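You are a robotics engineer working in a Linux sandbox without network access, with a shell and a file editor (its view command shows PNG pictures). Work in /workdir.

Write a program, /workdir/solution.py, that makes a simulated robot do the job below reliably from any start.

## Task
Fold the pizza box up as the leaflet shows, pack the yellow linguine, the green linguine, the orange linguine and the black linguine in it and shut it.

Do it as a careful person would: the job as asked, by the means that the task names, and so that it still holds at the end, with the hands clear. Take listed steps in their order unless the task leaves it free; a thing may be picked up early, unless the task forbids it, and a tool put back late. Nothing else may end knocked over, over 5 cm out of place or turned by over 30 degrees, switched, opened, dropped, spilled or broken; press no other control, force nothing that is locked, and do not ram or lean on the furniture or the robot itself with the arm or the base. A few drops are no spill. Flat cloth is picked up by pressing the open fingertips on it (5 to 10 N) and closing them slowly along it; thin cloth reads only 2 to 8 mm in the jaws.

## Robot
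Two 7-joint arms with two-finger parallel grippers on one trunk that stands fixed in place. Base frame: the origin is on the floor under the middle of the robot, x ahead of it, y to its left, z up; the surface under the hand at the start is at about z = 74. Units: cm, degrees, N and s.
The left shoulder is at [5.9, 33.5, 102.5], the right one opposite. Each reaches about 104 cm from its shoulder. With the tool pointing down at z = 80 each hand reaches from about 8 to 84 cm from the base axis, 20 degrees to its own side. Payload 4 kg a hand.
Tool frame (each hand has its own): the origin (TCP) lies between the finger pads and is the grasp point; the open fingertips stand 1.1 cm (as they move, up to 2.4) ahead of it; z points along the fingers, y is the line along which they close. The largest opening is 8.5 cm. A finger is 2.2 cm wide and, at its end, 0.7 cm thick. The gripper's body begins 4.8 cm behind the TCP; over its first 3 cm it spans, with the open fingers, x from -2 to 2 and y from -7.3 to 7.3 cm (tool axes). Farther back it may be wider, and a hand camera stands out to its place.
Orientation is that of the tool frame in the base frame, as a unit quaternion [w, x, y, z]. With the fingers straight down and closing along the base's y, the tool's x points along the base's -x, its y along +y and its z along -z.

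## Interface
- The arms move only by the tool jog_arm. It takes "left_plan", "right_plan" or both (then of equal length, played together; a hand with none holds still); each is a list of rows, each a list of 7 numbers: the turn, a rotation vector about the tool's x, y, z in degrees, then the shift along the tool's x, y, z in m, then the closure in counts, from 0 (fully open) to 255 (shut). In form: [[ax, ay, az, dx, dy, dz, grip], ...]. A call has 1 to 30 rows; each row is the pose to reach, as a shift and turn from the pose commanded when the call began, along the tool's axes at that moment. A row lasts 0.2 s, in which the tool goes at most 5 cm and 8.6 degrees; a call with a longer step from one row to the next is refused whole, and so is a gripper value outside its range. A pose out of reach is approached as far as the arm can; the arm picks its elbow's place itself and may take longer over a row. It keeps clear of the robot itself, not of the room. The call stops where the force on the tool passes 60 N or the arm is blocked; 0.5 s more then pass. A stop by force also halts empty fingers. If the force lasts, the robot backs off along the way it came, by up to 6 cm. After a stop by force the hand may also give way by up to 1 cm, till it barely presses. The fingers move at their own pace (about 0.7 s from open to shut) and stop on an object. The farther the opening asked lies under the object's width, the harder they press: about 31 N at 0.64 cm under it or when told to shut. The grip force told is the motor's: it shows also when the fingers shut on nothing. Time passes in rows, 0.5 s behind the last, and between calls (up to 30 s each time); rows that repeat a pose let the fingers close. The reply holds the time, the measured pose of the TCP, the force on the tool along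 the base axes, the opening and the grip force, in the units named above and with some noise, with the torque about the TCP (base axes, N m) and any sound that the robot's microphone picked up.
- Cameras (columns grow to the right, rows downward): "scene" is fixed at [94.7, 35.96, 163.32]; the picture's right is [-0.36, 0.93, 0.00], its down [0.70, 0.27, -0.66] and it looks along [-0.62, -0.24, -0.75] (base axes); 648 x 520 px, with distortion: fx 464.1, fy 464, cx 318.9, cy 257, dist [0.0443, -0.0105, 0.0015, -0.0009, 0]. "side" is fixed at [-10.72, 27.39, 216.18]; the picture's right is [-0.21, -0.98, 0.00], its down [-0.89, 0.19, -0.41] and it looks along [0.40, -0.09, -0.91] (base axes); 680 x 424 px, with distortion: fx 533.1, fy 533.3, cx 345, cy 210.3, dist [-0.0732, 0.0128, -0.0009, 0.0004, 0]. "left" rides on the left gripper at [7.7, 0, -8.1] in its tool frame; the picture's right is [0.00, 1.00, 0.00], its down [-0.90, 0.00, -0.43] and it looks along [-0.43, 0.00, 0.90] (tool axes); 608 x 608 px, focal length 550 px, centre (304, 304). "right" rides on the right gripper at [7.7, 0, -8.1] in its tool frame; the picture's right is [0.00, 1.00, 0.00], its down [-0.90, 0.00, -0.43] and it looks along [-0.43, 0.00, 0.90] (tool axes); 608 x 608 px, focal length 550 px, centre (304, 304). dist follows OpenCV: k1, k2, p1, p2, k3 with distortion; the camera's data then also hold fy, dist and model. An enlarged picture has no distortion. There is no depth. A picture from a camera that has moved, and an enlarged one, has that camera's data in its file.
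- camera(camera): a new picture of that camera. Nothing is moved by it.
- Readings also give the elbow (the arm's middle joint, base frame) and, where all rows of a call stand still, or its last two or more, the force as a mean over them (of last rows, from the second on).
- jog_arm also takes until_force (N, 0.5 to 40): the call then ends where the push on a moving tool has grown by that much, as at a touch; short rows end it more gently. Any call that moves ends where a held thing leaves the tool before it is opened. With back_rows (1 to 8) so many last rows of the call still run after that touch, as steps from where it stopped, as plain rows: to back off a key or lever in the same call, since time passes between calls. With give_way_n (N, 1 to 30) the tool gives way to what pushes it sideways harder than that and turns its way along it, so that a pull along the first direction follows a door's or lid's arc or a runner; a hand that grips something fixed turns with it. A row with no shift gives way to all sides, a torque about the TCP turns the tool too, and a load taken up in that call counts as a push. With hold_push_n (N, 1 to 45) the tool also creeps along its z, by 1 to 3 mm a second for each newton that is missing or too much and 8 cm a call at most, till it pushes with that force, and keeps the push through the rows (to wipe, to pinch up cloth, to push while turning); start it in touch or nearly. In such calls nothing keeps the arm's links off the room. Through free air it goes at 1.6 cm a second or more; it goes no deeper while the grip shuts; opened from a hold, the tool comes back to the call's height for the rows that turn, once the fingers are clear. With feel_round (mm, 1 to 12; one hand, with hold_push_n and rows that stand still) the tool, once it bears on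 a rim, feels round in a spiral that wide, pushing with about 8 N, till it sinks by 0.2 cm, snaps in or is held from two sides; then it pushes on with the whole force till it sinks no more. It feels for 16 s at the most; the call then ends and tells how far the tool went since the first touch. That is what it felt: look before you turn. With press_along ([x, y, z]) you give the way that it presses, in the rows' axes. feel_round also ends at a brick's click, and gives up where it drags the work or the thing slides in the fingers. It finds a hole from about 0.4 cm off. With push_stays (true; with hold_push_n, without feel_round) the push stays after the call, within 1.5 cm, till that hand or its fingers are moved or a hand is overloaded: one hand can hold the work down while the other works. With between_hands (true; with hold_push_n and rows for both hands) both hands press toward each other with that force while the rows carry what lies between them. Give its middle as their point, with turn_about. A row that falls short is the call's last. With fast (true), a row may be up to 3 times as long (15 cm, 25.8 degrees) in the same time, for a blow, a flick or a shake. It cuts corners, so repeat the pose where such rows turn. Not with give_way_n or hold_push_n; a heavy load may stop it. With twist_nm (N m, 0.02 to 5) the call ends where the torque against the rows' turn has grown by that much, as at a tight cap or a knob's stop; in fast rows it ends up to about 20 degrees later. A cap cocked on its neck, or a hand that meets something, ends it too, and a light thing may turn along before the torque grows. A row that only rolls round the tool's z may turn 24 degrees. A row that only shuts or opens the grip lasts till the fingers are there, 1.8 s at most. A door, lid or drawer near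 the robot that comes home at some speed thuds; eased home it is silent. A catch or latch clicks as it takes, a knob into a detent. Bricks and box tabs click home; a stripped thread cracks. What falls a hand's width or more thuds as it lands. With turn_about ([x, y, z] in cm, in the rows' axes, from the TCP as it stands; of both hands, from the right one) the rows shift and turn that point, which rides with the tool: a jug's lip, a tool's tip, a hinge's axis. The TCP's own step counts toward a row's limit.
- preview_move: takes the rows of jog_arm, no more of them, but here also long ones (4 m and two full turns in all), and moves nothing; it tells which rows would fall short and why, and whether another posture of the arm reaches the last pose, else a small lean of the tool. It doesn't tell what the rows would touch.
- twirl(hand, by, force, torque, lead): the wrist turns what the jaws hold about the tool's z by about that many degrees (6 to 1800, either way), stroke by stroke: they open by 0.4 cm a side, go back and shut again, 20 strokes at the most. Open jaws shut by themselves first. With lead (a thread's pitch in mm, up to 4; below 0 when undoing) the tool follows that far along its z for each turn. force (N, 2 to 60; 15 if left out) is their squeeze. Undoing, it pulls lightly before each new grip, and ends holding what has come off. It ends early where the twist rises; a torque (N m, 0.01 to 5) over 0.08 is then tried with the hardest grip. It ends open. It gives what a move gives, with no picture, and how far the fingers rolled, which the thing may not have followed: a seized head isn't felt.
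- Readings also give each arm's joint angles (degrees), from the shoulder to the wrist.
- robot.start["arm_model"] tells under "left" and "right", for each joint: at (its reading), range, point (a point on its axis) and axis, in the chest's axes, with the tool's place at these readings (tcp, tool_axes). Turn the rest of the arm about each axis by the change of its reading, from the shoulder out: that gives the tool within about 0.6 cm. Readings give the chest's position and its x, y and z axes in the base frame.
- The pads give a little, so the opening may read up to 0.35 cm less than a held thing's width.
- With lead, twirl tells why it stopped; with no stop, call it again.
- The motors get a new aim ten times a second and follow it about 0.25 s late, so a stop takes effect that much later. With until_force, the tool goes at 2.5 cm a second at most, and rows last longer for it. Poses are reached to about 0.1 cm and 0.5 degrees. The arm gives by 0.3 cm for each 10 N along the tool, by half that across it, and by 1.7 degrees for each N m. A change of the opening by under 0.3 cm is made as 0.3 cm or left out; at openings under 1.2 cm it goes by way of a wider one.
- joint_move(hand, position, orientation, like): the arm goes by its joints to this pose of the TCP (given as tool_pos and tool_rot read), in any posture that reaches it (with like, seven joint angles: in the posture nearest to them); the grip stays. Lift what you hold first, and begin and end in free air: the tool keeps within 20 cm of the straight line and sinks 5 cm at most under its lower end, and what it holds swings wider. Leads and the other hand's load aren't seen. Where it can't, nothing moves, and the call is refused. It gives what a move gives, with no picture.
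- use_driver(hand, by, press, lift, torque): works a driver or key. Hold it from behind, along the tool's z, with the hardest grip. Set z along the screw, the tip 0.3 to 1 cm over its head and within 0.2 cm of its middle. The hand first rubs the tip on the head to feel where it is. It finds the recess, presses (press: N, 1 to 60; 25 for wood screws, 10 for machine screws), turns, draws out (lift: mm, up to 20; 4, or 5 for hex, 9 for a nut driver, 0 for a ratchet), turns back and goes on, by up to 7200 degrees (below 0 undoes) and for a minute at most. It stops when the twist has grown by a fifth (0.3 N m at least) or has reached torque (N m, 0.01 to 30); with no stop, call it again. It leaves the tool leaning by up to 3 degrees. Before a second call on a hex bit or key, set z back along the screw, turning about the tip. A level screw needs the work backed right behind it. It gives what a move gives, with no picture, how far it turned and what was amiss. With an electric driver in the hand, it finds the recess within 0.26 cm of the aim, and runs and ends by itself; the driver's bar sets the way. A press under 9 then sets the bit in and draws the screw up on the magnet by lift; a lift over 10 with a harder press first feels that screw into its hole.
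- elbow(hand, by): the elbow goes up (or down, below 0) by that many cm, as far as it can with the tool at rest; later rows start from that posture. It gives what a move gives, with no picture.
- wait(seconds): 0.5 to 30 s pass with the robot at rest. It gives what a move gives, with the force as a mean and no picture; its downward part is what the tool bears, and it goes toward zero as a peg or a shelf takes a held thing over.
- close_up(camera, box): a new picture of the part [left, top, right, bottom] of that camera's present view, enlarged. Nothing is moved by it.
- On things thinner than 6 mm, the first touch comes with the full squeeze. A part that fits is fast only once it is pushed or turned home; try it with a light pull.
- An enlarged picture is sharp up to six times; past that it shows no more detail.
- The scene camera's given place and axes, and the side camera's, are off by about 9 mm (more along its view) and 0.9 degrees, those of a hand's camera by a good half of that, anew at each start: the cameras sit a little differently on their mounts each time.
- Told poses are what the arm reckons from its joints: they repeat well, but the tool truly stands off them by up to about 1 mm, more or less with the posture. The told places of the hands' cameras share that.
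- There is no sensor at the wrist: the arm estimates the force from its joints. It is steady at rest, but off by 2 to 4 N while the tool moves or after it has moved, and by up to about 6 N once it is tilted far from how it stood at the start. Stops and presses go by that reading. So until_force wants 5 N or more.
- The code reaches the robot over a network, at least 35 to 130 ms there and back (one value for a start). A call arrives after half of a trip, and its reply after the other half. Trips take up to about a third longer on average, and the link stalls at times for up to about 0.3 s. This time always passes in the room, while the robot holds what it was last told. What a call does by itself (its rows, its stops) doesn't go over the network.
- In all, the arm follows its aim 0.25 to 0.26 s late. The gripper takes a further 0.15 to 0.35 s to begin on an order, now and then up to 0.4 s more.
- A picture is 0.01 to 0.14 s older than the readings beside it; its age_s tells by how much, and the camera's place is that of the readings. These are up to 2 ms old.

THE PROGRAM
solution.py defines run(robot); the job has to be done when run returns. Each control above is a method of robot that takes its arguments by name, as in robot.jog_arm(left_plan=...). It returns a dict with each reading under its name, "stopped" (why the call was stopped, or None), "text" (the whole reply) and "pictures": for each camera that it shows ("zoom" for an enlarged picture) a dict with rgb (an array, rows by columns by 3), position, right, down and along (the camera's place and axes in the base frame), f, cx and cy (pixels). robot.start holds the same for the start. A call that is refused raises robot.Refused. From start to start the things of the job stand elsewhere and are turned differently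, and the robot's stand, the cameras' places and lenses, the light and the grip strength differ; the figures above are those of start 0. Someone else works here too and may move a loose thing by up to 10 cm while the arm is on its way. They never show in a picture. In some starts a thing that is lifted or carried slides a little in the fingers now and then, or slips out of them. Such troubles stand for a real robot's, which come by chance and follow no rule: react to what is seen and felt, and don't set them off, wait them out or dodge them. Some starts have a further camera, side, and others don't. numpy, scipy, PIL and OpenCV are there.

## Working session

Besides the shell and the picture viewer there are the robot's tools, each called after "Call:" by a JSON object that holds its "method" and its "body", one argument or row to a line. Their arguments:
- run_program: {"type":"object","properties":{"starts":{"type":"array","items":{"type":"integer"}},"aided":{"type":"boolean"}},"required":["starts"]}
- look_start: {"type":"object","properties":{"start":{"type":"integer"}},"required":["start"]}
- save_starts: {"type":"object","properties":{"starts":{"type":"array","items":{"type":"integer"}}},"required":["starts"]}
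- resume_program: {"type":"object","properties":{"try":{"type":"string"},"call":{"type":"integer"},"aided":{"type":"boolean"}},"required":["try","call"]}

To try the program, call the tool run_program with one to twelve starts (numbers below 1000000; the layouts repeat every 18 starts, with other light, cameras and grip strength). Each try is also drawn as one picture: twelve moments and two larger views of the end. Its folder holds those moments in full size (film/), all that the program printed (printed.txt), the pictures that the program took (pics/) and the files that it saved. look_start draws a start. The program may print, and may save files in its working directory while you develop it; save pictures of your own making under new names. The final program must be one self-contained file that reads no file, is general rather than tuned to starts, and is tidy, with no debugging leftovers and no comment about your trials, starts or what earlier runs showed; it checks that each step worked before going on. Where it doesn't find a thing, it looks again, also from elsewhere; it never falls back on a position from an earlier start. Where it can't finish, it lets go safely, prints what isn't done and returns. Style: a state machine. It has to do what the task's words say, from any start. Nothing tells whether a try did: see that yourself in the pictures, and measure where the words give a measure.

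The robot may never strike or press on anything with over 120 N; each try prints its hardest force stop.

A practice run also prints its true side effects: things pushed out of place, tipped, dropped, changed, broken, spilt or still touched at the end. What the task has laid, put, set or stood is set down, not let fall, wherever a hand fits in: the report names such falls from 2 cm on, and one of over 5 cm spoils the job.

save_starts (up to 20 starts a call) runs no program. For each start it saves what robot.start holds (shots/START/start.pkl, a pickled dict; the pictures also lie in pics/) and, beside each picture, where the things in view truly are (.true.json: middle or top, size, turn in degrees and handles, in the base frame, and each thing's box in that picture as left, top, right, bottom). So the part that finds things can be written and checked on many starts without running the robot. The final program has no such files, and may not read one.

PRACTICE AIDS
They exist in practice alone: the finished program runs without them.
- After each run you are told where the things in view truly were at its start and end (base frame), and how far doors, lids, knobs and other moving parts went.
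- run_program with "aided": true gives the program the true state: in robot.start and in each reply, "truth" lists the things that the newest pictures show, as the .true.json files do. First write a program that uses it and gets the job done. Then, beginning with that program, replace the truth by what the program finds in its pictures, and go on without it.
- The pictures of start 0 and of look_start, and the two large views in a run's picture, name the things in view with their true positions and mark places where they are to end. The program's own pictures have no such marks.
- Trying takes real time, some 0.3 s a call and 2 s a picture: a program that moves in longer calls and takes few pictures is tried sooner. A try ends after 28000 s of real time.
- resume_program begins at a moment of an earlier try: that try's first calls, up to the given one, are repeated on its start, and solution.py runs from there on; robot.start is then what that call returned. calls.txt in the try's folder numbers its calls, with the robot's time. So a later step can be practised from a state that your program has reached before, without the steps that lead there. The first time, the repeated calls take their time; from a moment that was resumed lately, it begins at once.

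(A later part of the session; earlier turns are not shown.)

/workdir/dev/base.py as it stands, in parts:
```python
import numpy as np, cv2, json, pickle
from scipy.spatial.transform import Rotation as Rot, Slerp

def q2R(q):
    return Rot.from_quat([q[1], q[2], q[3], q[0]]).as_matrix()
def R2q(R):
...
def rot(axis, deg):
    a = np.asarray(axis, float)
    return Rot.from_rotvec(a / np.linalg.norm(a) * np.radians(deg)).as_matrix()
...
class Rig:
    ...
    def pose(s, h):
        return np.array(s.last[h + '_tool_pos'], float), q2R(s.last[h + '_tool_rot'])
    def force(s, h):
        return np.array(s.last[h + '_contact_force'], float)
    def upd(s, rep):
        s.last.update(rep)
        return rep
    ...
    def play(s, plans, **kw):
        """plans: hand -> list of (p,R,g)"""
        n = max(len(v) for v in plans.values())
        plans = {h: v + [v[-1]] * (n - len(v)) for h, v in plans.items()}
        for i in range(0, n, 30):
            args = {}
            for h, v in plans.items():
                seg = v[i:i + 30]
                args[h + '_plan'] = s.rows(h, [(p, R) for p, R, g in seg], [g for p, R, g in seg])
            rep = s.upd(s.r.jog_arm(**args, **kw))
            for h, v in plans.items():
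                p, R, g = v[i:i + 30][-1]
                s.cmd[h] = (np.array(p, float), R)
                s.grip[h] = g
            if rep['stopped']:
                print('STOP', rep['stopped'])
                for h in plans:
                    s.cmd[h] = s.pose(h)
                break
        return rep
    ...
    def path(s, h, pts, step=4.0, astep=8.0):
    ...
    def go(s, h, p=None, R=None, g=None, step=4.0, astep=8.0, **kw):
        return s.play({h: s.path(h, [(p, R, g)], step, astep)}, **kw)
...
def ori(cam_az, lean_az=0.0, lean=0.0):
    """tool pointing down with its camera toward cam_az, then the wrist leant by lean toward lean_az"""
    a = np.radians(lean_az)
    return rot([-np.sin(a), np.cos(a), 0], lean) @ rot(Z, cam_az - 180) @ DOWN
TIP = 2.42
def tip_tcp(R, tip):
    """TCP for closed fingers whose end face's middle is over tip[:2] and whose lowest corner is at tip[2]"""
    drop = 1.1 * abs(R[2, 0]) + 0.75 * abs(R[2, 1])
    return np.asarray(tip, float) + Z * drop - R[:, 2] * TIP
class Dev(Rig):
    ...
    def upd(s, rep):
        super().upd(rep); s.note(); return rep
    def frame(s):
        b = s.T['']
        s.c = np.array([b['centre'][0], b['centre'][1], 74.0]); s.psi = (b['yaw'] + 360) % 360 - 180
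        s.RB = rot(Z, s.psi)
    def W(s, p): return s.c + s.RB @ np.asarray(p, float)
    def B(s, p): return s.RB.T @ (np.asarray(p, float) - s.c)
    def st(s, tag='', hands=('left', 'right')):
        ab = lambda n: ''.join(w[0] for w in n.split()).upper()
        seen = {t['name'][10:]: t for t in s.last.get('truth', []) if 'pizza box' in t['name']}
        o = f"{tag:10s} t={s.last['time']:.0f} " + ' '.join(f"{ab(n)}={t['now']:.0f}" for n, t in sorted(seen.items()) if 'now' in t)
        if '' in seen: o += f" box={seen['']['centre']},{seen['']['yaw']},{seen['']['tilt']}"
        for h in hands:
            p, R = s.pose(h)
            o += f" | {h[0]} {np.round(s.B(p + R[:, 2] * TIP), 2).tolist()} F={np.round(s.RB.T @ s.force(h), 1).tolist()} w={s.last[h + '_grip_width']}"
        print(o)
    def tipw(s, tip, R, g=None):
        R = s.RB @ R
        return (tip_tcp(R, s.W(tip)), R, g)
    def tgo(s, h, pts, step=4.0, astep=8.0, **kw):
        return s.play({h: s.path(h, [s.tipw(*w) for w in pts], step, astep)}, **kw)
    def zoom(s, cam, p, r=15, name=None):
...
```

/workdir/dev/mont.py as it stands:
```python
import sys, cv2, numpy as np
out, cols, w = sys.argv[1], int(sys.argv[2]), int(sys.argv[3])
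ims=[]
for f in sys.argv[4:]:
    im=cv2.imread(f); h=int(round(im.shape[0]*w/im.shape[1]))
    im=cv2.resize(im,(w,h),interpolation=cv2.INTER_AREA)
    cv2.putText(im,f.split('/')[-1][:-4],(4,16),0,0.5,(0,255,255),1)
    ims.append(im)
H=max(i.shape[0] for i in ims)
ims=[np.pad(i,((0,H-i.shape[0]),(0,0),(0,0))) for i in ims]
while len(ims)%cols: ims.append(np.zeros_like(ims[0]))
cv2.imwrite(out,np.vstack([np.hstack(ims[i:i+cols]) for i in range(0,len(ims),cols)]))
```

View /workdir/m.jpg

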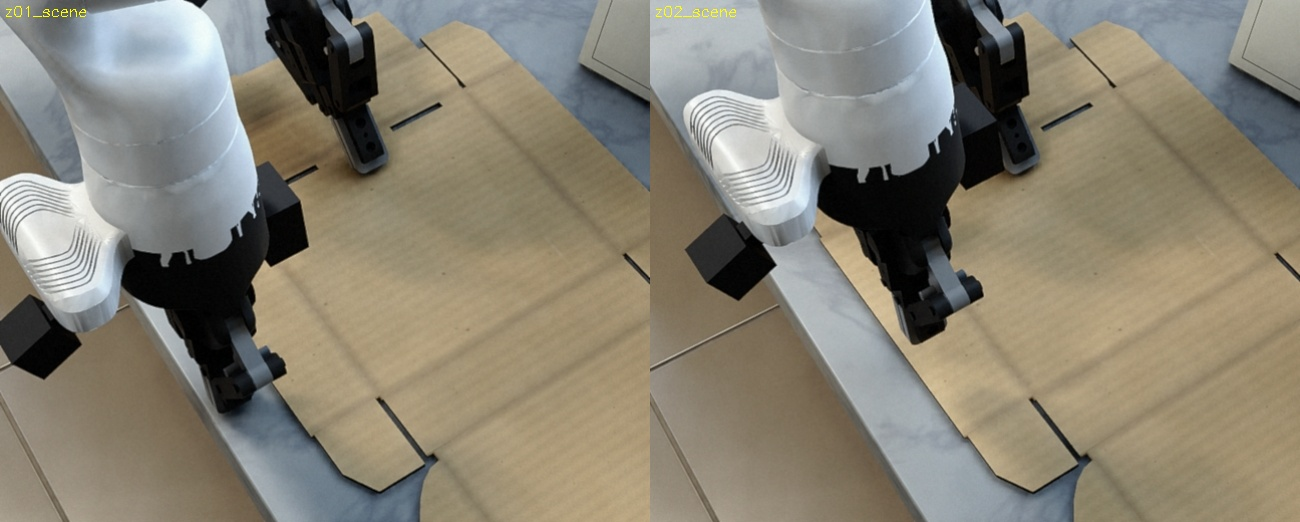

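```bash
cd /workdir; python3 - <<'EOF'
s=open('dev/base.py').read()
s=s.replace("import numpy as np, cv2, json, pickle","import numpy as np, cv2, json, pickle\n_LOG = open('log.txt', 'w')\ndef print(*a):\n    _LOG.write(' '.join(str(v) for v in a) + '\\n'); _LOG.flush()")
s=s.replace("print('STOP', rep['stopped'])","print('STOP', rep['stopped'][:70])")
s=s.replace('''def tip_tcp(R, tip):''','''def tip_len(w):
    """fingertips ahead of the TCP at opening w"""
    return TIP - 6.657 * (1 - np.sqrt(1 - ((w / 2 - 0.62) / 6.657) ** 2)) * 1.22 + 0.03
def tip_tcp(R, tip, w=0.0):''')
s=s.replace('''0.75 * abs(R[2, 1])
    return np.asarray(tip, float) + Z * drop - R[:, 2] * TIP''','''(0.75 + w / 2) * abs(R[2, 1])
    return np.asarray(tip, float) + Z * drop - R[:, 2] * tip_len(w)''')
s=s.replace('''    def tipw(s, tip, R, g=None):
        R = s.RB @ R
        return (tip_tcp(R, s.W(tip)), R, g)''','''    def tipw(s, tip, R, g=255):
        R = s.RB @ R
        return (tip_tcp(R, s.W(tip), 8.5 * (1 - g / 255)), R, g)''')
s=s.replace('''for n, t in sorted(seen.items()) if 'now' in t)''','''for n, t in sorted(seen.items()) if abs(t.get('now', 0)) > 0.5)''')
s=s.replace('''f" box={seen['']['centre']},{seen['']['yaw']},{seen['']['tilt']}"''','''f" box={np.round(s.B(seen['']['centre']), 1).tolist()},{(seen['']['yaw'] + 360) % 360 - 180:.0f},{seen['']['tilt']}".replace(', ', ',')''')
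s=s.replace('''f" | {h[0]} {np.round(s.B(p + R[:, 2] * TIP), 2).tolist()} F={np.round(s.RB.T @ s.force(h), 1).tolist()} w={s.last[h + '_grip_width']}"''','''f" |{h[0]} {np.round(s.B(p + R[:, 2] * tip_len(s.last[h + '_grip_width'])), 2).tolist()} F{np.round(s.RB.T @ s.force(h)).astype(int).tolist()}".replace(', ', ',')''')
s=s.replace("{tag:10s}","{tag}")
open('dev/base.py','w').write(s)
EOF
cat > dev/e1.py <<'EOF'
def run(robot):
    g = Dev(robot); g.frame(); g.psi = 1.3; g.RB = rot(Z, 1.3)
    print([round(tip_len(w), 2) for w in (0, 2, 4, 6, 8.5)])
    RL = ori(270, 90, 35); RR = ori(180, 0, 0)
    g.tgo('right', [((-13.6, -4, 12), RR, 255)])
    g.tgo('left', [((0, 5, 8), RL, 0), ((0, 5, 1), RL, 0)]); g.st('L over')
    print(g.last['left_joint angles'], g.last['right_joint angles'])
    rep = g.tgo('left', [((0, 5, -0.5), RL, 0)], step=0.1, until_force=5); g.st('L touch')
    p, R = g.cmd['left']
    rep = g.play({'left': [(p, R, 0)] * 8}, hold_push_n=22, push_stays=True, press_along=[float(v) for v in R.T @ -Z]); g.st('L push')
    g.tgo('right', [((-14.2, -4, 0.8), RR), ((-14.2, -4, 0.08), RR)], step=2); g.st('R low')
    g.zoom('scene', g.W((-8, -2, 6)), 14)
    g.tgo('right', [((-13.3, -4, 0.08), RR)], step=0.3); g.st('R edge')
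    for th in (3, 6, 10, 15, 20, 30, 40, 50, 60, 70, 80, 90):
        a = np.radians(th); L = 4.05
        g.tgo('right', [((-8.15 - L * np.cos(a) - 1.1, -4, 0.08 + min(2.6, L * np.sin(a))), RR)], step=0.2); g.st(f'arc {th}')
    g.zoom('scene', g.W((-8, -2, 6)), 14)
    g.tgo('right', [((-14, -4, 3), RR)], step=1); g.st('off')
    g.upd(robot.wait(seconds=5)); g.st('wait')
    g.zoom('scene', g.W((-8, -2, 6)), 14)
EOF
cat > dev/show.sh <<'EOF'
#!/bin/bash
cd /workdir; R=$(ls -d runs/* | tail -1); echo $R $(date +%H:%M); cat $R/log.txt; tail -5 $R/printed.txt; ls $R/z*.png >/dev/null 2>&1 && python3 dev/mont.py m.jpg ${1:-3} ${2:-480} $R/z*.png
EOF
chmod +x dev/show.sh; cat dev/base.py dev/e1.py > solution.py
```

```text
(no output)
```

Call:
{"method": "run_program", "body": {
  "starts": [15],
  "aided": true
}}

```text
start 15: the program ran to its end; ended at 36 s after 23 calls; force stops 0; side effects: pizza box is still touched; picture: runs/005_start15/film.png
truly, at the start (base frame, cm): pizza box middle [44.5, -15.8, 74.1], turned -179.0 degrees; linguine middle [49.5, 26.0, 76.5], turned -114.0 degrees; pizza box inside top [44.6, -15.9, 74.3], turned -179.0 degrees; linguine middle [46.0, 18.2, 76.5], turned -44.0 degrees; linguine middle [57.9, 22.2, 76.5], turned 26.0 degrees; linguine middle [54.3, 14.4, 76.5], turned 96.0 degrees; pizza box left side middle [54.9, -15.5, 74.1], turned to 0.0 degrees (shut 90.0, open 0.0); pizza box left back ear middle [55.1, -26.3, 74.1], turned to 0.0 degrees (shut 90.0, open 0.0); pasta nest board middle [51.9, 20.2, 74.5], turned 66.0 degrees; pizza box back wall middle [44.8, -26.6, 74.1], turned to -0.0 degrees (shut 90.0, open 0.0); pizza box left front ear middle [54.6, -4.5, 74.1], turned to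 -0.0 degrees (shut 90.0, open 0.0); pizza box front wall middle [44.3, -4.9, 74.1], turned to -0.0 degrees (shut 90.0, open 0.0); pizza box leaflet middle [75.2, -27.2, 87.3], turned -73.0 degrees; pizza box wall top middle [44.2, -2.5, 74.1], turned to -0.0 degrees (shut 90.0, open 0.0); pizza box right side middle [34.2, -16.0, 74.1], turned to 0.0 degrees (shut 90.0, open 0.0); pizza box inner wall middle [44.2, 0.0, 74.1], turned to 0.0 degrees (shut 90.0, open 0.0)
truly, at the end (base frame, cm): pizza box middle [44.6, -15.8, 74.1], turned -179.0 degrees; linguine middle [49.5, 26.0, 76.5], turned -114.0 degrees; pizza box inside top [44.6, -16.0, 74.3], turned -179.0 degrees; linguine middle [46.0, 18.2, 76.5], turned -44.0 degrees; linguine middle [57.9, 22.2, 76.5], turned 26.0 degrees; linguine middle [54.3, 14.4, 76.5], turned 96.0 degrees; pizza box front wall middle [44.4, -5.0, 74.1], turned to 0.0 degrees (shut 90.0, open 0.0); pizza box right side middle [34.3, -16.1, 74.2], turned to 0.1 degrees (shut 90.0, open 0.0); pizza box wall top middle [44.3, -2.5, 74.2], turned to -0.0 degrees (shut 90.0, open 0.0); pizza box right back ear middle [34.6, -26.8, 74.2], turned to 0.0 degrees (shut 90.0, open 0.0); pizza box inner wall middle [44.2, -0.1, 74.2], turned to -0.0 degrees (shut 90.0, open 0.0); pizza box left front ear middle [54.6, -4.6, 74.2], turned to 0.0 degrees (shut 90.0, open 0.0); pizza box right front ear middle [34.1, -5.0, 74.2], turned to 0.0 degrees (shut 90.0, open 0.0); pizza box left side middle [54.9, -15.6, 74.1], turned to 0.0 degrees (shut 90.0, open 0.0); pizza box back wall middle [44.9, -26.7, 74.1], turned to 0.0 degrees (shut 90.0, open 0.0); pizza box right lid wing middle [35.8, -37.5, 74.1], turned to 0.0 degrees (shut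 90.0, open 0.0)
truly, parts that move: pizza box left side turns from 90 (shut) to 0 (open) degrees: 0 at the start, 0 to 0 on the way, 0 at the end; pizza box left back ear turns from 90 (shut) to 0 (open) degrees: 0 at the start, 0 to 0 on the way, 0 at the end; pizza box back wall turns from 90 (shut) to 0 (open) degrees: -0 at the start, -0 to -0 on the way, 0 at the end; pizza box left front ear turns from 90 (shut) to 0 (open) degrees: -0 at the start, -0 to -0 on the way, 0 at the end; pizza box front wall turns from 90 (shut) to 0 (open) degrees: -0 at the start, -0 to -0 on the way, 0 at the end; pizza box wall top turns from 90 (shut) to 0 (open) degrees: -0 at the start, -0 to -0 on the way, -0 at the end; pizza box right side turns from 90 (shut) to 0 (open) degrees: 0 at the start, 0 to 0.1 on the way, 0.1 at the end; pizza box inner wall turns from 90 (shut) to 0 (open) degrees: 0 at the start, 0 to 0 on the way, -0 at the end
```

```bash
/workdir/dev/show.sh
```

```text
runs/005_start15 16:30
[np.float64(2.41), np.float64(2.44), np.float64(2.27), np.float64(1.91), np.float64(1.14)]
L over t=6  box=[0.0,0.0,0.1],1,0 |l [0.0,4.96,1.66] F[1,3,2] |r [-13.63,-4.03,12.06] F[0,0,1]
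[10.3, 56.5, -36.7, 103.6, -4.4, 7.5, 65.5] [-9.2, 16.1, -43.1, 128.4, 16.5, 40.9, 136.0]
STOP stopped in row 10 (left hand): the force on the tool changed by as muc
L touch t=8  box=[0.0,0.0,0.1],1,0 |l [0.02,5.04,0.95] F[1,4,4] |r [-13.63,-4.01,12.07] F[0,0,1]
L push t=11  box=[0.1,-0.0,0.1],1,0 |l [0.09,5.02,0.89] F[-2,9,21] |r [-13.65,-4.01,12.08] F[0,0,1]
R low t=13  box=[0.1,-0.0,0.1],1,0 |l [0.1,5.01,0.89] F[-2,8,21] |r [-14.31,-3.98,0.13] F[0,1,0]
R edge t=14  box=[0.1,-0.0,0.1],1,0 |l [0.11,5.01,0.89] F[-2,8,21] |r [-13.44,-4.01,0.13] F[-3,0,0]
arc 3 t=15  box=[0.1,-0.0,0.1],1,0 |l [0.11,5.01,0.89] F[-2,8,21] |r [-13.23,-3.95,0.41] F[0,0,0]
arc 6 t=16  box=[0.1,-0.0,0.1],1,0 |l [0.12,5.0,0.89] F[-2,8,21] |r [-13.32,-4.02,0.57] F[-2,1,1]
arc 10 t=17  box=[0.1,-0.0,0.1],1,0 |l [0.12,5.0,0.89] F[-2,8,21] |r [-13.21,-3.95,0.86] F[0,0,2]
arc 15 t=18  box=[0.1,-0.0,0.1],1,0 |l [0.12,5.0,0.89] F[-2,8,21] |r [-13.19,-3.98,1.13] F[1,0,1]
arc 20 t=19  box=[0.1,-0.0,0.1],1,0 |l [0.13,4.99,0.89] F[-2,8,21] |r [-13.11,-3.96,1.56] F[0,0,0]
arc 30 t=20  box=[0.1,-0.0,0.1],1,0 |l [0.13,4.99,0.89] F[-2,8,21] |r [-12.83,-3.99,2.18] F[-1,0,1]
arc 40 t=22  box=[0.1,-0.0,0.1],1,0 |l [0.13,4.99,0.89] F[-2,8,21] |r [-12.35,-4.02,2.73] F[-1,0,0]
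arc 50 t=23  box=[0.1,-0.0,0.1],1,0 |l [0.13,4.98,0.89] F[-2,8,21] |r [-11.9,-3.97,2.7] F[0,-1,1]
arc 60 t=24  box=[0.1,-0.0,0.1],1,0 |l [0.14,4.98,0.89] F[-2,8,21] |r [-11.36,-3.94,2.74] F[-1,0,2]
arc 70 t=26  box=[0.1,-0.0,0.1],1,0 |l [0.13,4.98,0.89] F[-2,8,21] |r [-10.68,-3.94,2.73] F[0,0,1]
arc 80 t=27  box=[0.1,-0.0,0.1],1,0 |l [0.13,4.98,0.89] F[-2,8,21] |r [-9.99,-3.99,2.78] F[-1,1,1]
arc 90 t=28  box=[0.1,-0.0,0.1],1,0 |l [0.14,4.99,0.89] F[-2,8,21] |r [-9.3,-3.99,2.71] F[-1,0,1]
off t=30  box=[0.1,-0.0,0.1],1,0 |l [0.14,4.99,0.89] F[-1,7,20] |r [-14.05,-4.0,3.1] F[1,1,1]
wait t=36  box=[0.1,-0.0,0.1],1,0 |l [0.15,4.97,0.89] F[-1,8,21] |r [-14.05,-3.96,3.09] F[1,0,0]
```

View /workdir/m.jpg

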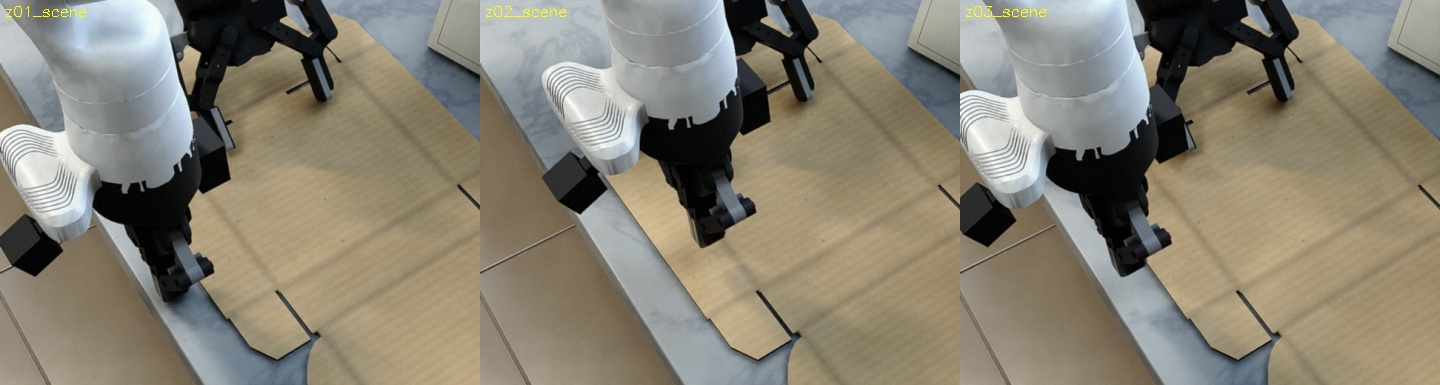

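```bash
cd /workdir; cat > dev/e1.py <<'EOF'
def run(robot):
    g = Dev(robot); g.frame(); g.psi = 1.3; g.RB = rot(Z, 1.3)
    RLk = ori(270, 90, 90) if False else ori(180, 90, 90)
    # left camera looks along -y at the right hand
    Rl = ori(270, 90, 90 + 25.5)
    g.go('left', [45, 22, 98], ori(270, 90, 45), 0)
    g.go('left', [45, 12, 92], Rl, 0)
    p, R = g.pose('left'); cam = p + R @ [7.7, 0, -8.1]; print(cam)
    for az in (180, 90):
        g.go('right', [cam[0], cam[1] - 45, cam[2] - 5], ori(az), 255)
        g.zoom('left', g.pose('right')[0] + [0, 0, 6], 12); print(g.pose('right'), g.last['pictures']['zoom']['f'], g.last['pictures']['zoom']['position'])
        g.zoom('left', g.pose('right')[0] + [0, 0, 0], 4)
    for gr in (128, 0):
        g.go('right', None, None, gr)
        g.zoom('left', g.pose('right')[0] + [0, 0, 3], 9); print(g.last['right_grip_width'])
EOF
cat dev/base.py dev/e1.py > solution.py
```

```text
(no output)
```

Call:
{"method": "run_program", "body": {
  "starts": [15],
  "aided": true
}}

```text
start 15: the program ran to its end; ended at 15 s after 18 calls; force stops 0; side effects: none; picture: runs/006_start15/film.png
truly, at the start (base frame, cm): pizza box middle [44.5, -15.8, 74.1], turned -179.0 degrees; linguine middle [49.5, 26.0, 76.5], turned -114.0 degrees; pizza box inside top [44.6, -15.9, 74.3], turned -179.0 degrees; linguine middle [46.0, 18.2, 76.5], turned -44.0 degrees; linguine middle [57.9, 22.2, 76.5], turned 26.0 degrees; linguine middle [54.3, 14.4, 76.5], turned 96.0 degrees; pizza box left side middle [54.9, -15.5, 74.1], turned to 0.0 degrees (shut 90.0, open 0.0); pizza box left back ear middle [55.1, -26.3, 74.1], turned to 0.0 degrees (shut 90.0, open 0.0); pasta nest board middle [51.9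, 20.2, 74.5], turned 66.0 degrees; pizza box back wall middle [44.8, -26.6, 74.1], turned to -0.0 degrees (shut 90.0, open 0.0); pizza box left front ear middle [54.6, -4.5, 74.1], turned to -0.0 degrees (shut 90.0, open 0.0); pizza box front wall middle [44.3, -4.9, 74.1], turned to -0.0 degrees (shut 90.0, open 0.0); pizza box leaflet middle [75.2, -27.2, 87.3], turned -73.0 degrees; pizza box wall top middle [44.2, -2.5, 74.1], turned to -0.0 degrees (shut 90.0, open 0.0); pizza box right side middle [34.2, -16.0, 74.1], turned to 0.0 degrees (shut 90.0, open 0.0); pizza box inner wall middle [44.2, 0.0, 74.1], turned to 0.0 degrees (shut 90.0, open 0.0)
truly, at the end (base frame, cm): pizza box middle [44.5, -15.8, 74.1], turned -179.0 degrees; linguine middle [49.5, 26.0, 76.5], turned -114.0 degrees; pizza box inside top [44.6, -15.9, 74.3], turned -179.0 degrees; linguine middle [46.0, 18.2, 76.5], turned -44.0 degrees; linguine middle [57.9, 22.2, 76.5], turned 26.0 degrees; linguine middle [54.3, 14.4, 76.5], turned 96.0 degrees; pizza box back wall middle [44.8, -26.6, 74.1], turned to -0.0 degrees (shut 90.0, open 0.0); pizza box left back ear middle [55.1, -26.3, 74.1], turned to 0.0 degrees (shut 90.0, open 0.0); pizza box right back ear middle [34.5, -26.8, 74.1], turned to 0.0 degrees (shut 90.0, open 0.0); pizza box left side middle [54.9, -15.5, 74.1], turned to 0.0 degrees (shut 90.0, open 0.0); pasta nest board middle [51.9, 20.2, 74.5], turned 66.0 degrees; pizza box right side middle [34.2, -16.0, 74.1], turned to 0.0 degrees (shut 90.0, open 0.0); pizza box inner wall middle [44.2, 0.0, 74.1], turned to 0.0 degrees (shut 90.0, open 0.0); pizza box lid middle [45.1, -36.9, 74.1], turned to 0.0 degrees (shut 90.0, open 0.0); pizza box wall top middle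 [44.2, -2.5, 74.1], turned to -0.0 degrees (shut 90.0, open 0.0); pizza box left lid wing middle [54.4, -36.9, 74.1], turned to 0.0 degrees (shut 90.0, open 0.0)
truly, parts that move: pizza box left side turns from 90 (shut) to 0 (open) degrees: 0 at the start, 0 to 0 on the way, 0 at the end; pizza box left back ear turns from 90 (shut) to 0 (open) degrees: 0 at the start, 0 to 0 on the way, 0 at the end; pizza box back wall turns from 90 (shut) to 0 (open) degrees: -0 at the start, -0 to -0 on the way, -0 at the end; pizza box left front ear turns from 90 (shut) to 0 (open) degrees: -0 at the start, -0 to -0 on the way, -0 at the end; pizza box front wall turns from 90 (shut) to 0 (open) degrees: -0 at the start, -0 to -0 on the way, -0 at the end; pizza box wall top turns from 90 (shut) to 0 (open) degrees: -0 at the start, -0 to -0 on the way, -0 at the end; pizza box right side turns from 90 (shut) to 0 (open) degrees: 0 at the start, 0 to 0 on the way, 0 at the end; pizza box inner wall turns from 90 (shut) to 0 (open) degrees: 0 at the start, 0 to 0 on the way, 0 at the end
```

```bash
/workdir/dev/show.sh 3 608
```

```text
runs/006_start15 16:31
[45.03323067 22.60427879 95.48756163]
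(array([ 44.95, -22.43,  90.42]), array([[-9.99998e-01, -1.99999e-03, -3.99998e-06],
       [-1.99999e-03,  9.99990e-01,  3.99998e-03],
       [-3.99998e-06,  3.99998e-03, -9.99992e-01]])) 1137.4 [45.09 22.61 95.54]
(array([ 45.05, -22.4 ,  90.46]), array([[ 4.00119236e-06,  9.99995999e-01,  2.82884300e-03],
       [ 9.99995999e-01,  4.00119236e-06, -2.82884300e-03],
       [-2.82884300e-03,  2.82884300e-03, -9.99991998e-01]])) 1137.4 [45.09 22.61 95.54]
4.29
8.51
```

View /workdir/m.jpg

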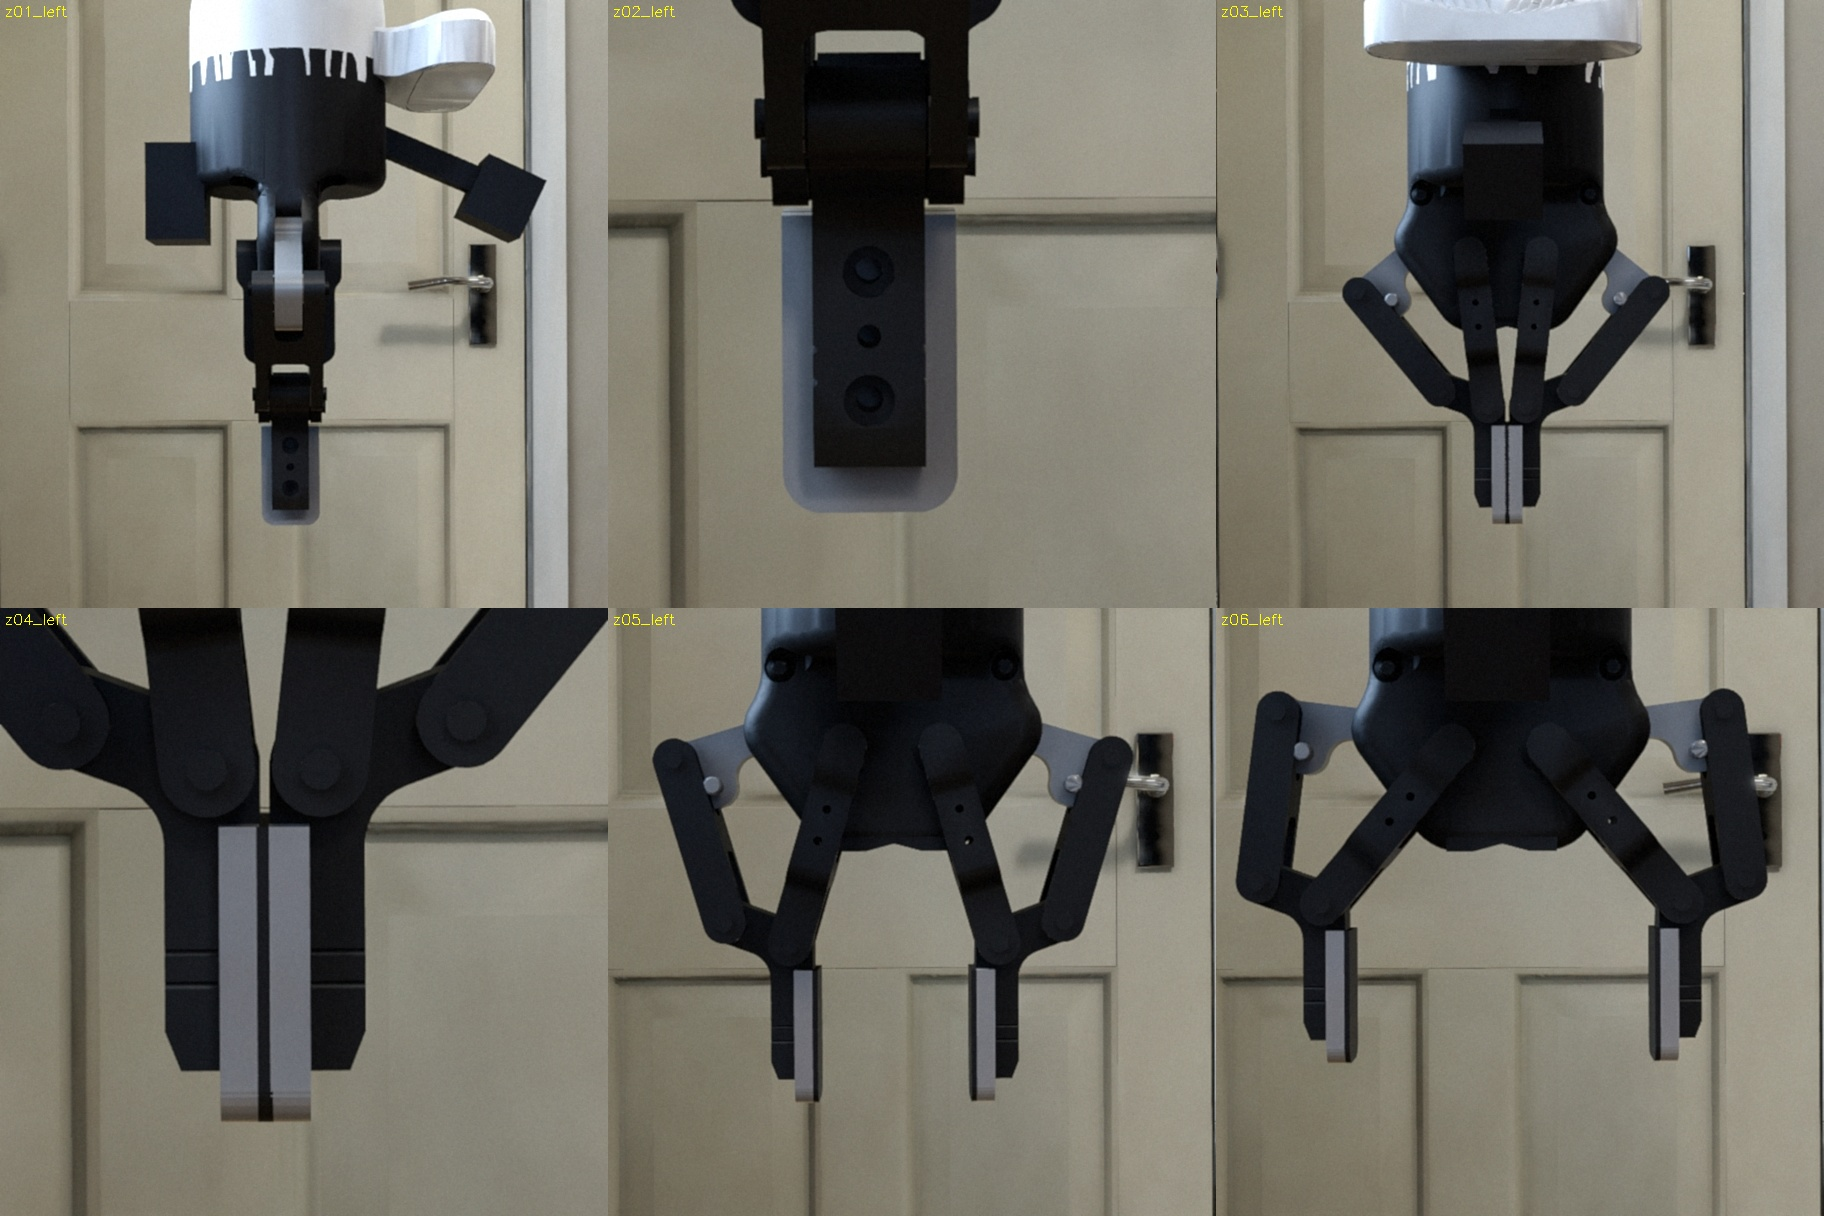

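```bash
cd /workdir; cat > dev/e1.py <<'EOF'
def run(robot):
    g = Dev(robot); g.frame(); g.psi = 1.3; g.RB = rot(Z, 1.3)
    RL = ori(270, 90, 35)
    g.tgo('right', [((-13.6, -4, 12), ori(180), 255)])
    g.tgo('left', [((0, 7, 8), RL, 0), ((0, 7, 1.3), RL, 0)])
    rep = g.tgo('left', [((0, 7, -0.5), RL, 0)], step=0.1, until_force=5)
    p, R = g.cmd['left']
    rep = g.play({'left': [(p, R, 0)] * 8}, hold_push_n=30, push_stays=True, press_along=[float(v) for v in R.T @ -Z]); g.st('L push')
    g.upd(robot.camera(camera='scene'))
    for name, RR, half in (('x', ori(180), 1.1), ('y', ori(90), 0.7)):
        for ov in (0.3, 0.6):
            yy = -6
            g.tgo('right', [((-14.2, yy, 3), RR), ((-14.2, yy, 0.6), RR), ((-14.2, yy, 0.02), RR)], step=2); g.st(f'{name} {ov} low', ('right',))
            e = g.B(g.T['']['centre'])[0] - 12.4
            g.tgo('right', [((e - half + ov, yy, 0.02), RR)], step=0.3); g.st('  edge', ('right',))
            for z in (0.3, 0.6, 1.0):
                g.tgo('right', [((e - half + ov + z * z / 8.4, yy, z), RR)], step=0.1); g.st(f'  up {z}', ('right',))
            g.zoom('scene', g.W((-11, -5, 2)), 7)
            g.tgo('right', [((-14.5, yy, 1.0), RR)], step=1); g.st(f'  off', ('right',))
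EOF
cat dev/base.py dev/e1.py > solution.py
```

```text
(no output)
```

Call:
{"method": "run_program", "body": {
  "starts": [15],
  "aided": true
}}

```text
start 15: the program ran to its end; ended at 50 s after 33 calls; force stops 0; side effects: pizza box is still touched; picture: runs/007_start15/film.png
truly, at the start (base frame, cm): pizza box middle [44.5, -15.8, 74.1], turned -179.0 degrees; linguine middle [49.5, 26.0, 76.5], turned -114.0 degrees; pizza box inside top [44.6, -15.9, 74.3], turned -179.0 degrees; linguine middle [46.0, 18.2, 76.5], turned -44.0 degrees; linguine middle [57.9, 22.2, 76.5], turned 26.0 degrees; linguine middle [54.3, 14.4, 76.5], turned 96.0 degrees; pizza box left side middle [54.9, -15.5, 74.1], turned to 0.0 degrees (shut 90.0, open 0.0); pizza box left back ear middle [55.1, -26.3, 74.1], turned to 0.0 degrees (shut 90.0, open 0.0); pasta nest board middle [51.9, 20.2, 74.5], turned 66.0 degrees; pizza box back wall middle [44.8, -26.6, 74.1], turned to -0.0 degrees (shut 90.0, open 0.0); pizza box left front ear middle [54.6, -4.5, 74.1], turned to -0.0 degrees (shut 90.0, open 0.0); pizza box front wall middle [44.3, -4.9, 74.1], turned to -0.0 degrees (shut 90.0, open 0.0); pizza box leaflet middle [75.2, -27.2, 87.3], turned -73.0 degrees; pizza box wall top middle [44.2, -2.5, 74.1], turned to -0.0 degrees (shut 90.0, open 0.0); pizza box right side middle [34.2, -16.0, 74.1], turned to 0.0 degrees (shut 90.0, open 0.0); pizza box inner wall middle [44.2, 0.0, 74.1], turned to 0.0 degrees (shut 90.0, open 0.0)
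truly, at the end (base frame, cm): pizza box middle [44.9, -16.0, 74.1], turned -178.0 degrees; linguine middle [49.5, 26.0, 76.5], turned -114.0 degrees; pizza box inside top [44.9, -16.2, 74.3], turned -178.0 degrees; linguine middle [46.0, 18.2, 76.5], turned -44.0 degrees; linguine middle [57.9, 22.2, 76.5], turned 26.0 degrees; linguine middle [54.3, 14.4, 76.5], turned 96.0 degrees; pizza box front wall middle [44.4, -5.2, 74.1], turned to 0.1 degrees (shut 90.0, open 0.0); pizza box wall top middle [44.3, -2.7, 74.2], turned to -0.0 degrees (shut 90.0, open 0.0); pizza box right back ear middle [35.0, -27.2, 74.2], turned to 0.0 degrees (shut 90.0, open 0.0); pizza box right side middle [34.6, -16.4, 74.1], turned to 0.0 degrees (shut 90.0, open 0.0); pizza box inner wall middle [44.2, -0.2, 74.2], turned to -0.0 degrees (shut 90.0, open 0.0); pizza box left front ear middle [54.7, -4.5, 74.2], turned to 0.0 degrees (shut 90.0, open 0.0); pizza box right front ear middle [34.1, -5.4, 74.2], turned to 0.1 degrees (shut 90.0, open 0.0); pizza box left side middle [55.2, -15.5, 74.1], turned to 0.0 degrees (shut 90.0, open 0.0); pizza box back wall middle [45.3, -26.8, 74.1], turned to 0.0 degrees (shut 90.0, open 0.0); pizza box right lid wing middle [36.4, -37.8, 74.2], turned to 0.0 degrees (shut 90.0, open 0.0)
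truly, parts that move: pizza box left side turns from 90 (shut) to 0 (open) degrees: 0 at the start, 0 to 0 on the way, 0 at the end; pizza box left back ear turns from 90 (shut) to 0 (open) degrees: 0 at the start, 0 to 0 on the way, -0 at the end; pizza box back wall turns from 90 (shut) to 0 (open) degrees: -0 at the start, -0 to -0 on the way, 0 at the end; pizza box left front ear turns from 90 (shut) to 0 (open) degrees: -0 at the start, -0 to -0 on the way, 0 at the end; pizza box front wall turns from 90 (shut) to 0 (open) degrees: -0 at the start, -0 to 0.1 on the way, 0.1 at the end; pizza box wall top turns from 90 (shut) to 0 (open) degrees: -0 at the start, -0 to -0 on the way, -0 at the end; pizza box right side turns from 90 (shut) to 0 (open) degrees: 0 at the start, 0 to 2.2 on the way, 0 at the end; pizza box inner wall turns from 90 (shut) to 0 (open) degrees: 0 at the start, 0 to 0 on the way, -0 at the end
```

```bash
/workdir/dev/show.sh 4 400
```

```text
runs/007_start15 16:32
STOP stopped in row 15 (left hand): the force on the tool changed by as muc
L push t=12  box=[0.1,-0.0,0.1],1,0 |l [0.08,6.98,0.74] F[-3,10,30] |r [-13.67,-4.01,12.08] F[0,1,1]
x 0.3 low t=14  box=[0.1,-0.0,0.1],1,0 |r [-14.33,-5.99,0.1] F[0,1,0]
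  edge t=15  box=[0.1,-0.0,0.1],2,0 |r [-13.39,-6.02,0.04] F[-4,1,1]
  up 0.3 t=16 RS=2 box=[0.1,-0.0,0.1],2,0 |r [-13.35,-6.03,0.31] F[-4,0,0]
  up 0.6 t=18 RS=1 box=[0.2,-0.1,0.1],2,0 |r [-13.09,-5.98,0.64] F[0,0,1]
  up 1.0 t=19 RS=1 box=[0.2,-0.1,0.1],2,0 |r [-13.04,-5.95,1.03] F[0,0,0]
  off t=20 RS=1 box=[0.2,-0.1,0.1],2,0 |r [-14.58,-5.98,1.07] F[0,1,0]
x 0.6 low t=22 RS=1 box=[0.2,-0.1,0.1],2,0 |r [-14.34,-6.0,0.07] F[0,0,1]
  edge t=24  box=[0.3,-0.1,0.1],2,0 |r [-13.14,-6.12,0.04] F[-5,0,0]
  up 0.3 t=25 RS=2 box=[0.3,-0.1,0.1],2,0 |r [-13.07,-6.12,0.3] F[-3,0,0]
  up 0.6 t=26 RS=1 box=[0.4,-0.1,0.1],3,0 |r [-12.72,-6.02,0.68] F[0,1,0]
  up 1.0 t=28 RS=1 box=[0.4,-0.1,0.1],3,0 |r [-12.69,-5.97,1.02] F[-1,1,0]
  off t=29 RS=1 box=[0.4,-0.1,0.1],2,0 |r [-14.56,-6.0,1.08] F[0,1,0]
y 0.3 low t=33 RS=1 box=[0.4,-0.2,0.1],2,0 |r [-14.32,-6.02,0.08] F[1,0,1]
  edge t=35 RS=1 box=[0.4,-0.2,0.1],2,0 |r [-12.55,-6.0,0.04] F[-1,1,0]
  up 0.3 t=36 RS=1 box=[0.4,-0.2,0.1],3,0 |r [-12.37,-5.94,0.37] F[0,-1,1]
  up 0.6 t=38 RS=1 box=[0.4,-0.2,0.1],2,0 |r [-12.41,-6.0,0.65] F[0,0,2]
  up 1.0 t=39 RS=1 box=[0.4,-0.2,0.1],2,0 |r [-12.34,-5.94,1.06] F[1,1,1]
  off t=40 RS=1 box=[0.4,-0.2,0.1],2,0 |r [-14.57,-5.97,1.08] F[-1,0,0]
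y 0.6 low t=42 RS=1 box=[0.4,-0.2,0.1],2,0 |r [-14.27,-5.96,0.04] F[0,1,1]
  edge t=44  box=[0.4,-0.2,0.1],2,0 |r [-12.28,-5.96,0.26] F[-3,1,4]
  up 0.3 t=45  box=[0.4,-0.2,0.1],2,0 |r [-12.13,-5.94,0.28] F[-1,1,0]
  up 0.6 t=47  box=[0.4,-0.2,0.1],2,0 |r [-12.14,-6.0,0.59] F[0,1,0]
  up 1.0 t=48  box=[0.4,-0.2,0.1],2,0 |r [-12.02,-6.0,1.03] F[0,1,0]
  off t=50  box=[0.4,-0.2,0.1],2,0 |r [-14.56,-5.98,1.11] F[-1,0,1]
```

```bash
cd /workdir; cat >> dev/base.py <<'EOF'
    def padw(s, pt, R, side, g=0):
        """pose that puts the inner tip edge of the finger on tool side `side` (+-1 in y) at box point pt"""
        R = s.RB @ R; w = 8.5 * (1 - g / 255)
        return (s.W(pt) - R @ np.array([0, side * w / 2, tip_len(w)]), R, g)
    def pgo(s, h, pts, step=4.0, astep=8.0, **kw):
        return s.play({h: s.path(h, [s.padw(*w) for w in pts], step, astep)}, **kw)
    def pst(s, tag, h, side):
        p, R = s.pose(h); w = s.last[h + '_grip_width']
        s.st(tag + ' pad' + str(np.round(s.B(p + R @ np.array([0, side * w / 2, tip_len(w)])), 2).tolist()).replace(' ', '') + f' w={w}', (h,))
EOF
cat > dev/e1.py <<'EOF'
def run(robot):
    g = Dev(robot); g.c = np.array([44.5, -15.8, 74]); g.psi = 1.3; g.RB = rot(Z, 1.3)
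    g.grip['left'] = 0
    g.upd(robot.camera(camera='scene'))
    yy = -6
    for lean in (5, 12):
      RR = ori(90, 180, lean); side = -1 if (RR[:, 1] @ X) > 0 else 1
      for ov in (0.3, 0.6):
            z0 = 0.65 * np.sin(np.radians(lean))
            g.pgo('right', [((-13.2, yy, 3), RR, side), ((-13.2, yy, 0.6), RR, side)], step=2)
            g.pgo('right', [((-13.2, yy, -0.5), RR, side)], step=0.06, until_force=5); g.pst(f'lean {lean} ov {ov} touch', 'right', side)
            e = g.B(g.T['']['centre'])[0] - 12.4
            g.pgo('right', [((-13.0, yy, z0), RR, side), ((e + ov, yy, z0), RR, side)], step=0.2); g.pst('  edge', 'right', side)
            for z in (0.3, 0.6, 1.0):
                g.pgo('right', [((e + ov + z * z / 8.4, yy, z0 + z), RR, side)], step=0.15); g.pst(f'  up {z}', 'right', side)
            g.zoom('scene', g.W((-11, -5, 2)), 7)
            g.pgo('right', [((-13.5, yy, 1.0), RR, side)], step=1); g.st(f'  off', ('right',))
EOF
cat dev/base.py dev/e1.py > solution.py; head -8 runs/007_start15/calls.txt
```

```text
1 2.1 s jog_arm
2 5.8 s jog_arm
3 9.3 s jog_arm
4 11.5 s jog_arm
5 11.6 s camera
6 13.8 s jog_arm
7 15.2 s jog_arm
8 16.4 s jog_arm
```

Call:
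{"method": "resume_program", "body": {
  "try": "007_start15",
  "call": 4,
  "aided": true
}}

```text
start 15: the program ran to its end; ended at 62 s after 37 calls; force stops 0; side effects: pizza box is still touched; picture: runs/008_start15/film.png
truly, at the start (base frame, cm): pizza box middle [44.5, -15.8, 74.1], turned -179.0 degrees; linguine middle [49.5, 26.0, 76.5], turned -114.0 degrees; pizza box inside top [44.6, -15.9, 74.3], turned -179.0 degrees; linguine middle [46.0, 18.2, 76.5], turned -44.0 degrees; linguine middle [57.9, 22.2, 76.5], turned 26.0 degrees; linguine middle [54.3, 14.4, 76.5], turned 96.0 degrees; pizza box left side middle [54.9, -15.5, 74.1], turned to 0.0 degrees (shut 90.0, open 0.0); pizza box left back ear middle [55.1, -26.3, 74.1], turned to 0.0 degrees (shut 90.0, open 0.0); pasta nest board middle [51.9, 20.2, 74.5], turned 66.0 degrees; pizza box back wall middle [44.8, -26.6, 74.1], turned to -0.0 degrees (shut 90.0, open 0.0); pizza box left front ear middle [54.6, -4.5, 74.1], turned to -0.0 degrees (shut 90.0, open 0.0); pizza box front wall middle [44.3, -4.9, 74.1], turned to -0.0 degrees (shut 90.0, open 0.0); pizza box leaflet middle [75.2, -27.2, 87.3], turned -73.0 degrees; pizza box wall top middle [44.2, -2.5, 74.1], turned to -0.0 degrees (shut 90.0, open 0.0); pizza box right side middle [34.2, -16.0, 74.1], turned to 0.0 degrees (shut 90.0, open 0.0); pizza box inner wall middle [44.2, 0.0, 74.1], turned to 0.0 degrees (shut 90.0, open 0.0)
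truly, at the end (base frame, cm): pizza box middle [45.0, -16.0, 74.2], turned -177.0 degrees; linguine middle [49.5, 26.0, 76.5], turned -114.0 degrees; pizza box inside top [45.0, -16.2, 74.3], turned -177.0 degrees; linguine middle [46.0, 18.2, 76.5], turned -44.0 degrees; linguine middle [57.9, 22.2, 76.5], turned 26.0 degrees; linguine middle [54.3, 14.4, 76.5], turned 96.0 degrees; pizza box front wall middle [44.4, -5.2, 74.2], turned to 0.7 degrees (shut 90.0, open 0.0); pizza box wall top middle [44.3, -2.7, 74.2], turned to -0.0 degrees (shut 90.0, open 0.0); pizza box right back ear middle [35.2, -27.3, 74.2], turned to 0.0 degrees (shut 90.0, open 0.0); pizza box right side middle [34.7, -16.5, 74.2], turned to 0.5 degrees (shut 90.0, open 0.0); pizza box inner wall middle [44.2, -0.3, 74.2], turned to -0.0 degrees (shut 90.0, open 0.0); pizza box left front ear middle [54.7, -4.5, 74.2], turned to 0.6 degrees (shut 90.0, open 0.0); pizza box right front ear middle [34.1, -5.5, 74.2], turned to 0.2 degrees (shut 90.0, open 0.0); pizza box back wall middle [45.5, -26.8, 74.2], turned to -0.1 degrees (shut 90.0, open 0.0); pizza box left side middle [55.3, -15.5, 74.2], turned to 0.0 degrees (shut 90.0, open 0.0); pizza box right lid wing middle [36.7, -37.9, 74.1], turned to 0.0 degrees (shut 90.0, open 0.0)
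truly, parts that move: pizza box left side turns from 90 (shut) to 0 (open) degrees: 0 at the start, 0 to 0 on the way, 0 at the end; pizza box left back ear turns from 90 (shut) to 0 (open) degrees: 0 at the start, 0 to 0 on the way, -0 at the end; pizza box back wall turns from 90 (shut) to 0 (open) degrees: -0 at the start, -0.5 to -0 on the way, -0.1 at the end; pizza box left front ear turns from 90 (shut) to 0 (open) degrees: -0 at the start, -0 to 0.6 on the way, 0.6 at the end; pizza box front wall turns from 90 (shut) to 0 (open) degrees: -0 at the start, -0 to 0.7 on the way, 0.7 at the end; pizza box wall top turns from 90 (shut) to 0 (open) degrees: -0 at the start, -0 to -0 on the way, -0 at the end; pizza box right side turns from 90 (shut) to 0 (open) degrees: 0 at the start, 0 to 5.8 on the way, 0.5 at the end; pizza box inner wall turns from 90 (shut) to 0 (open) degrees: 0 at the start, 0 to 0 on the way, -0 at the end
```

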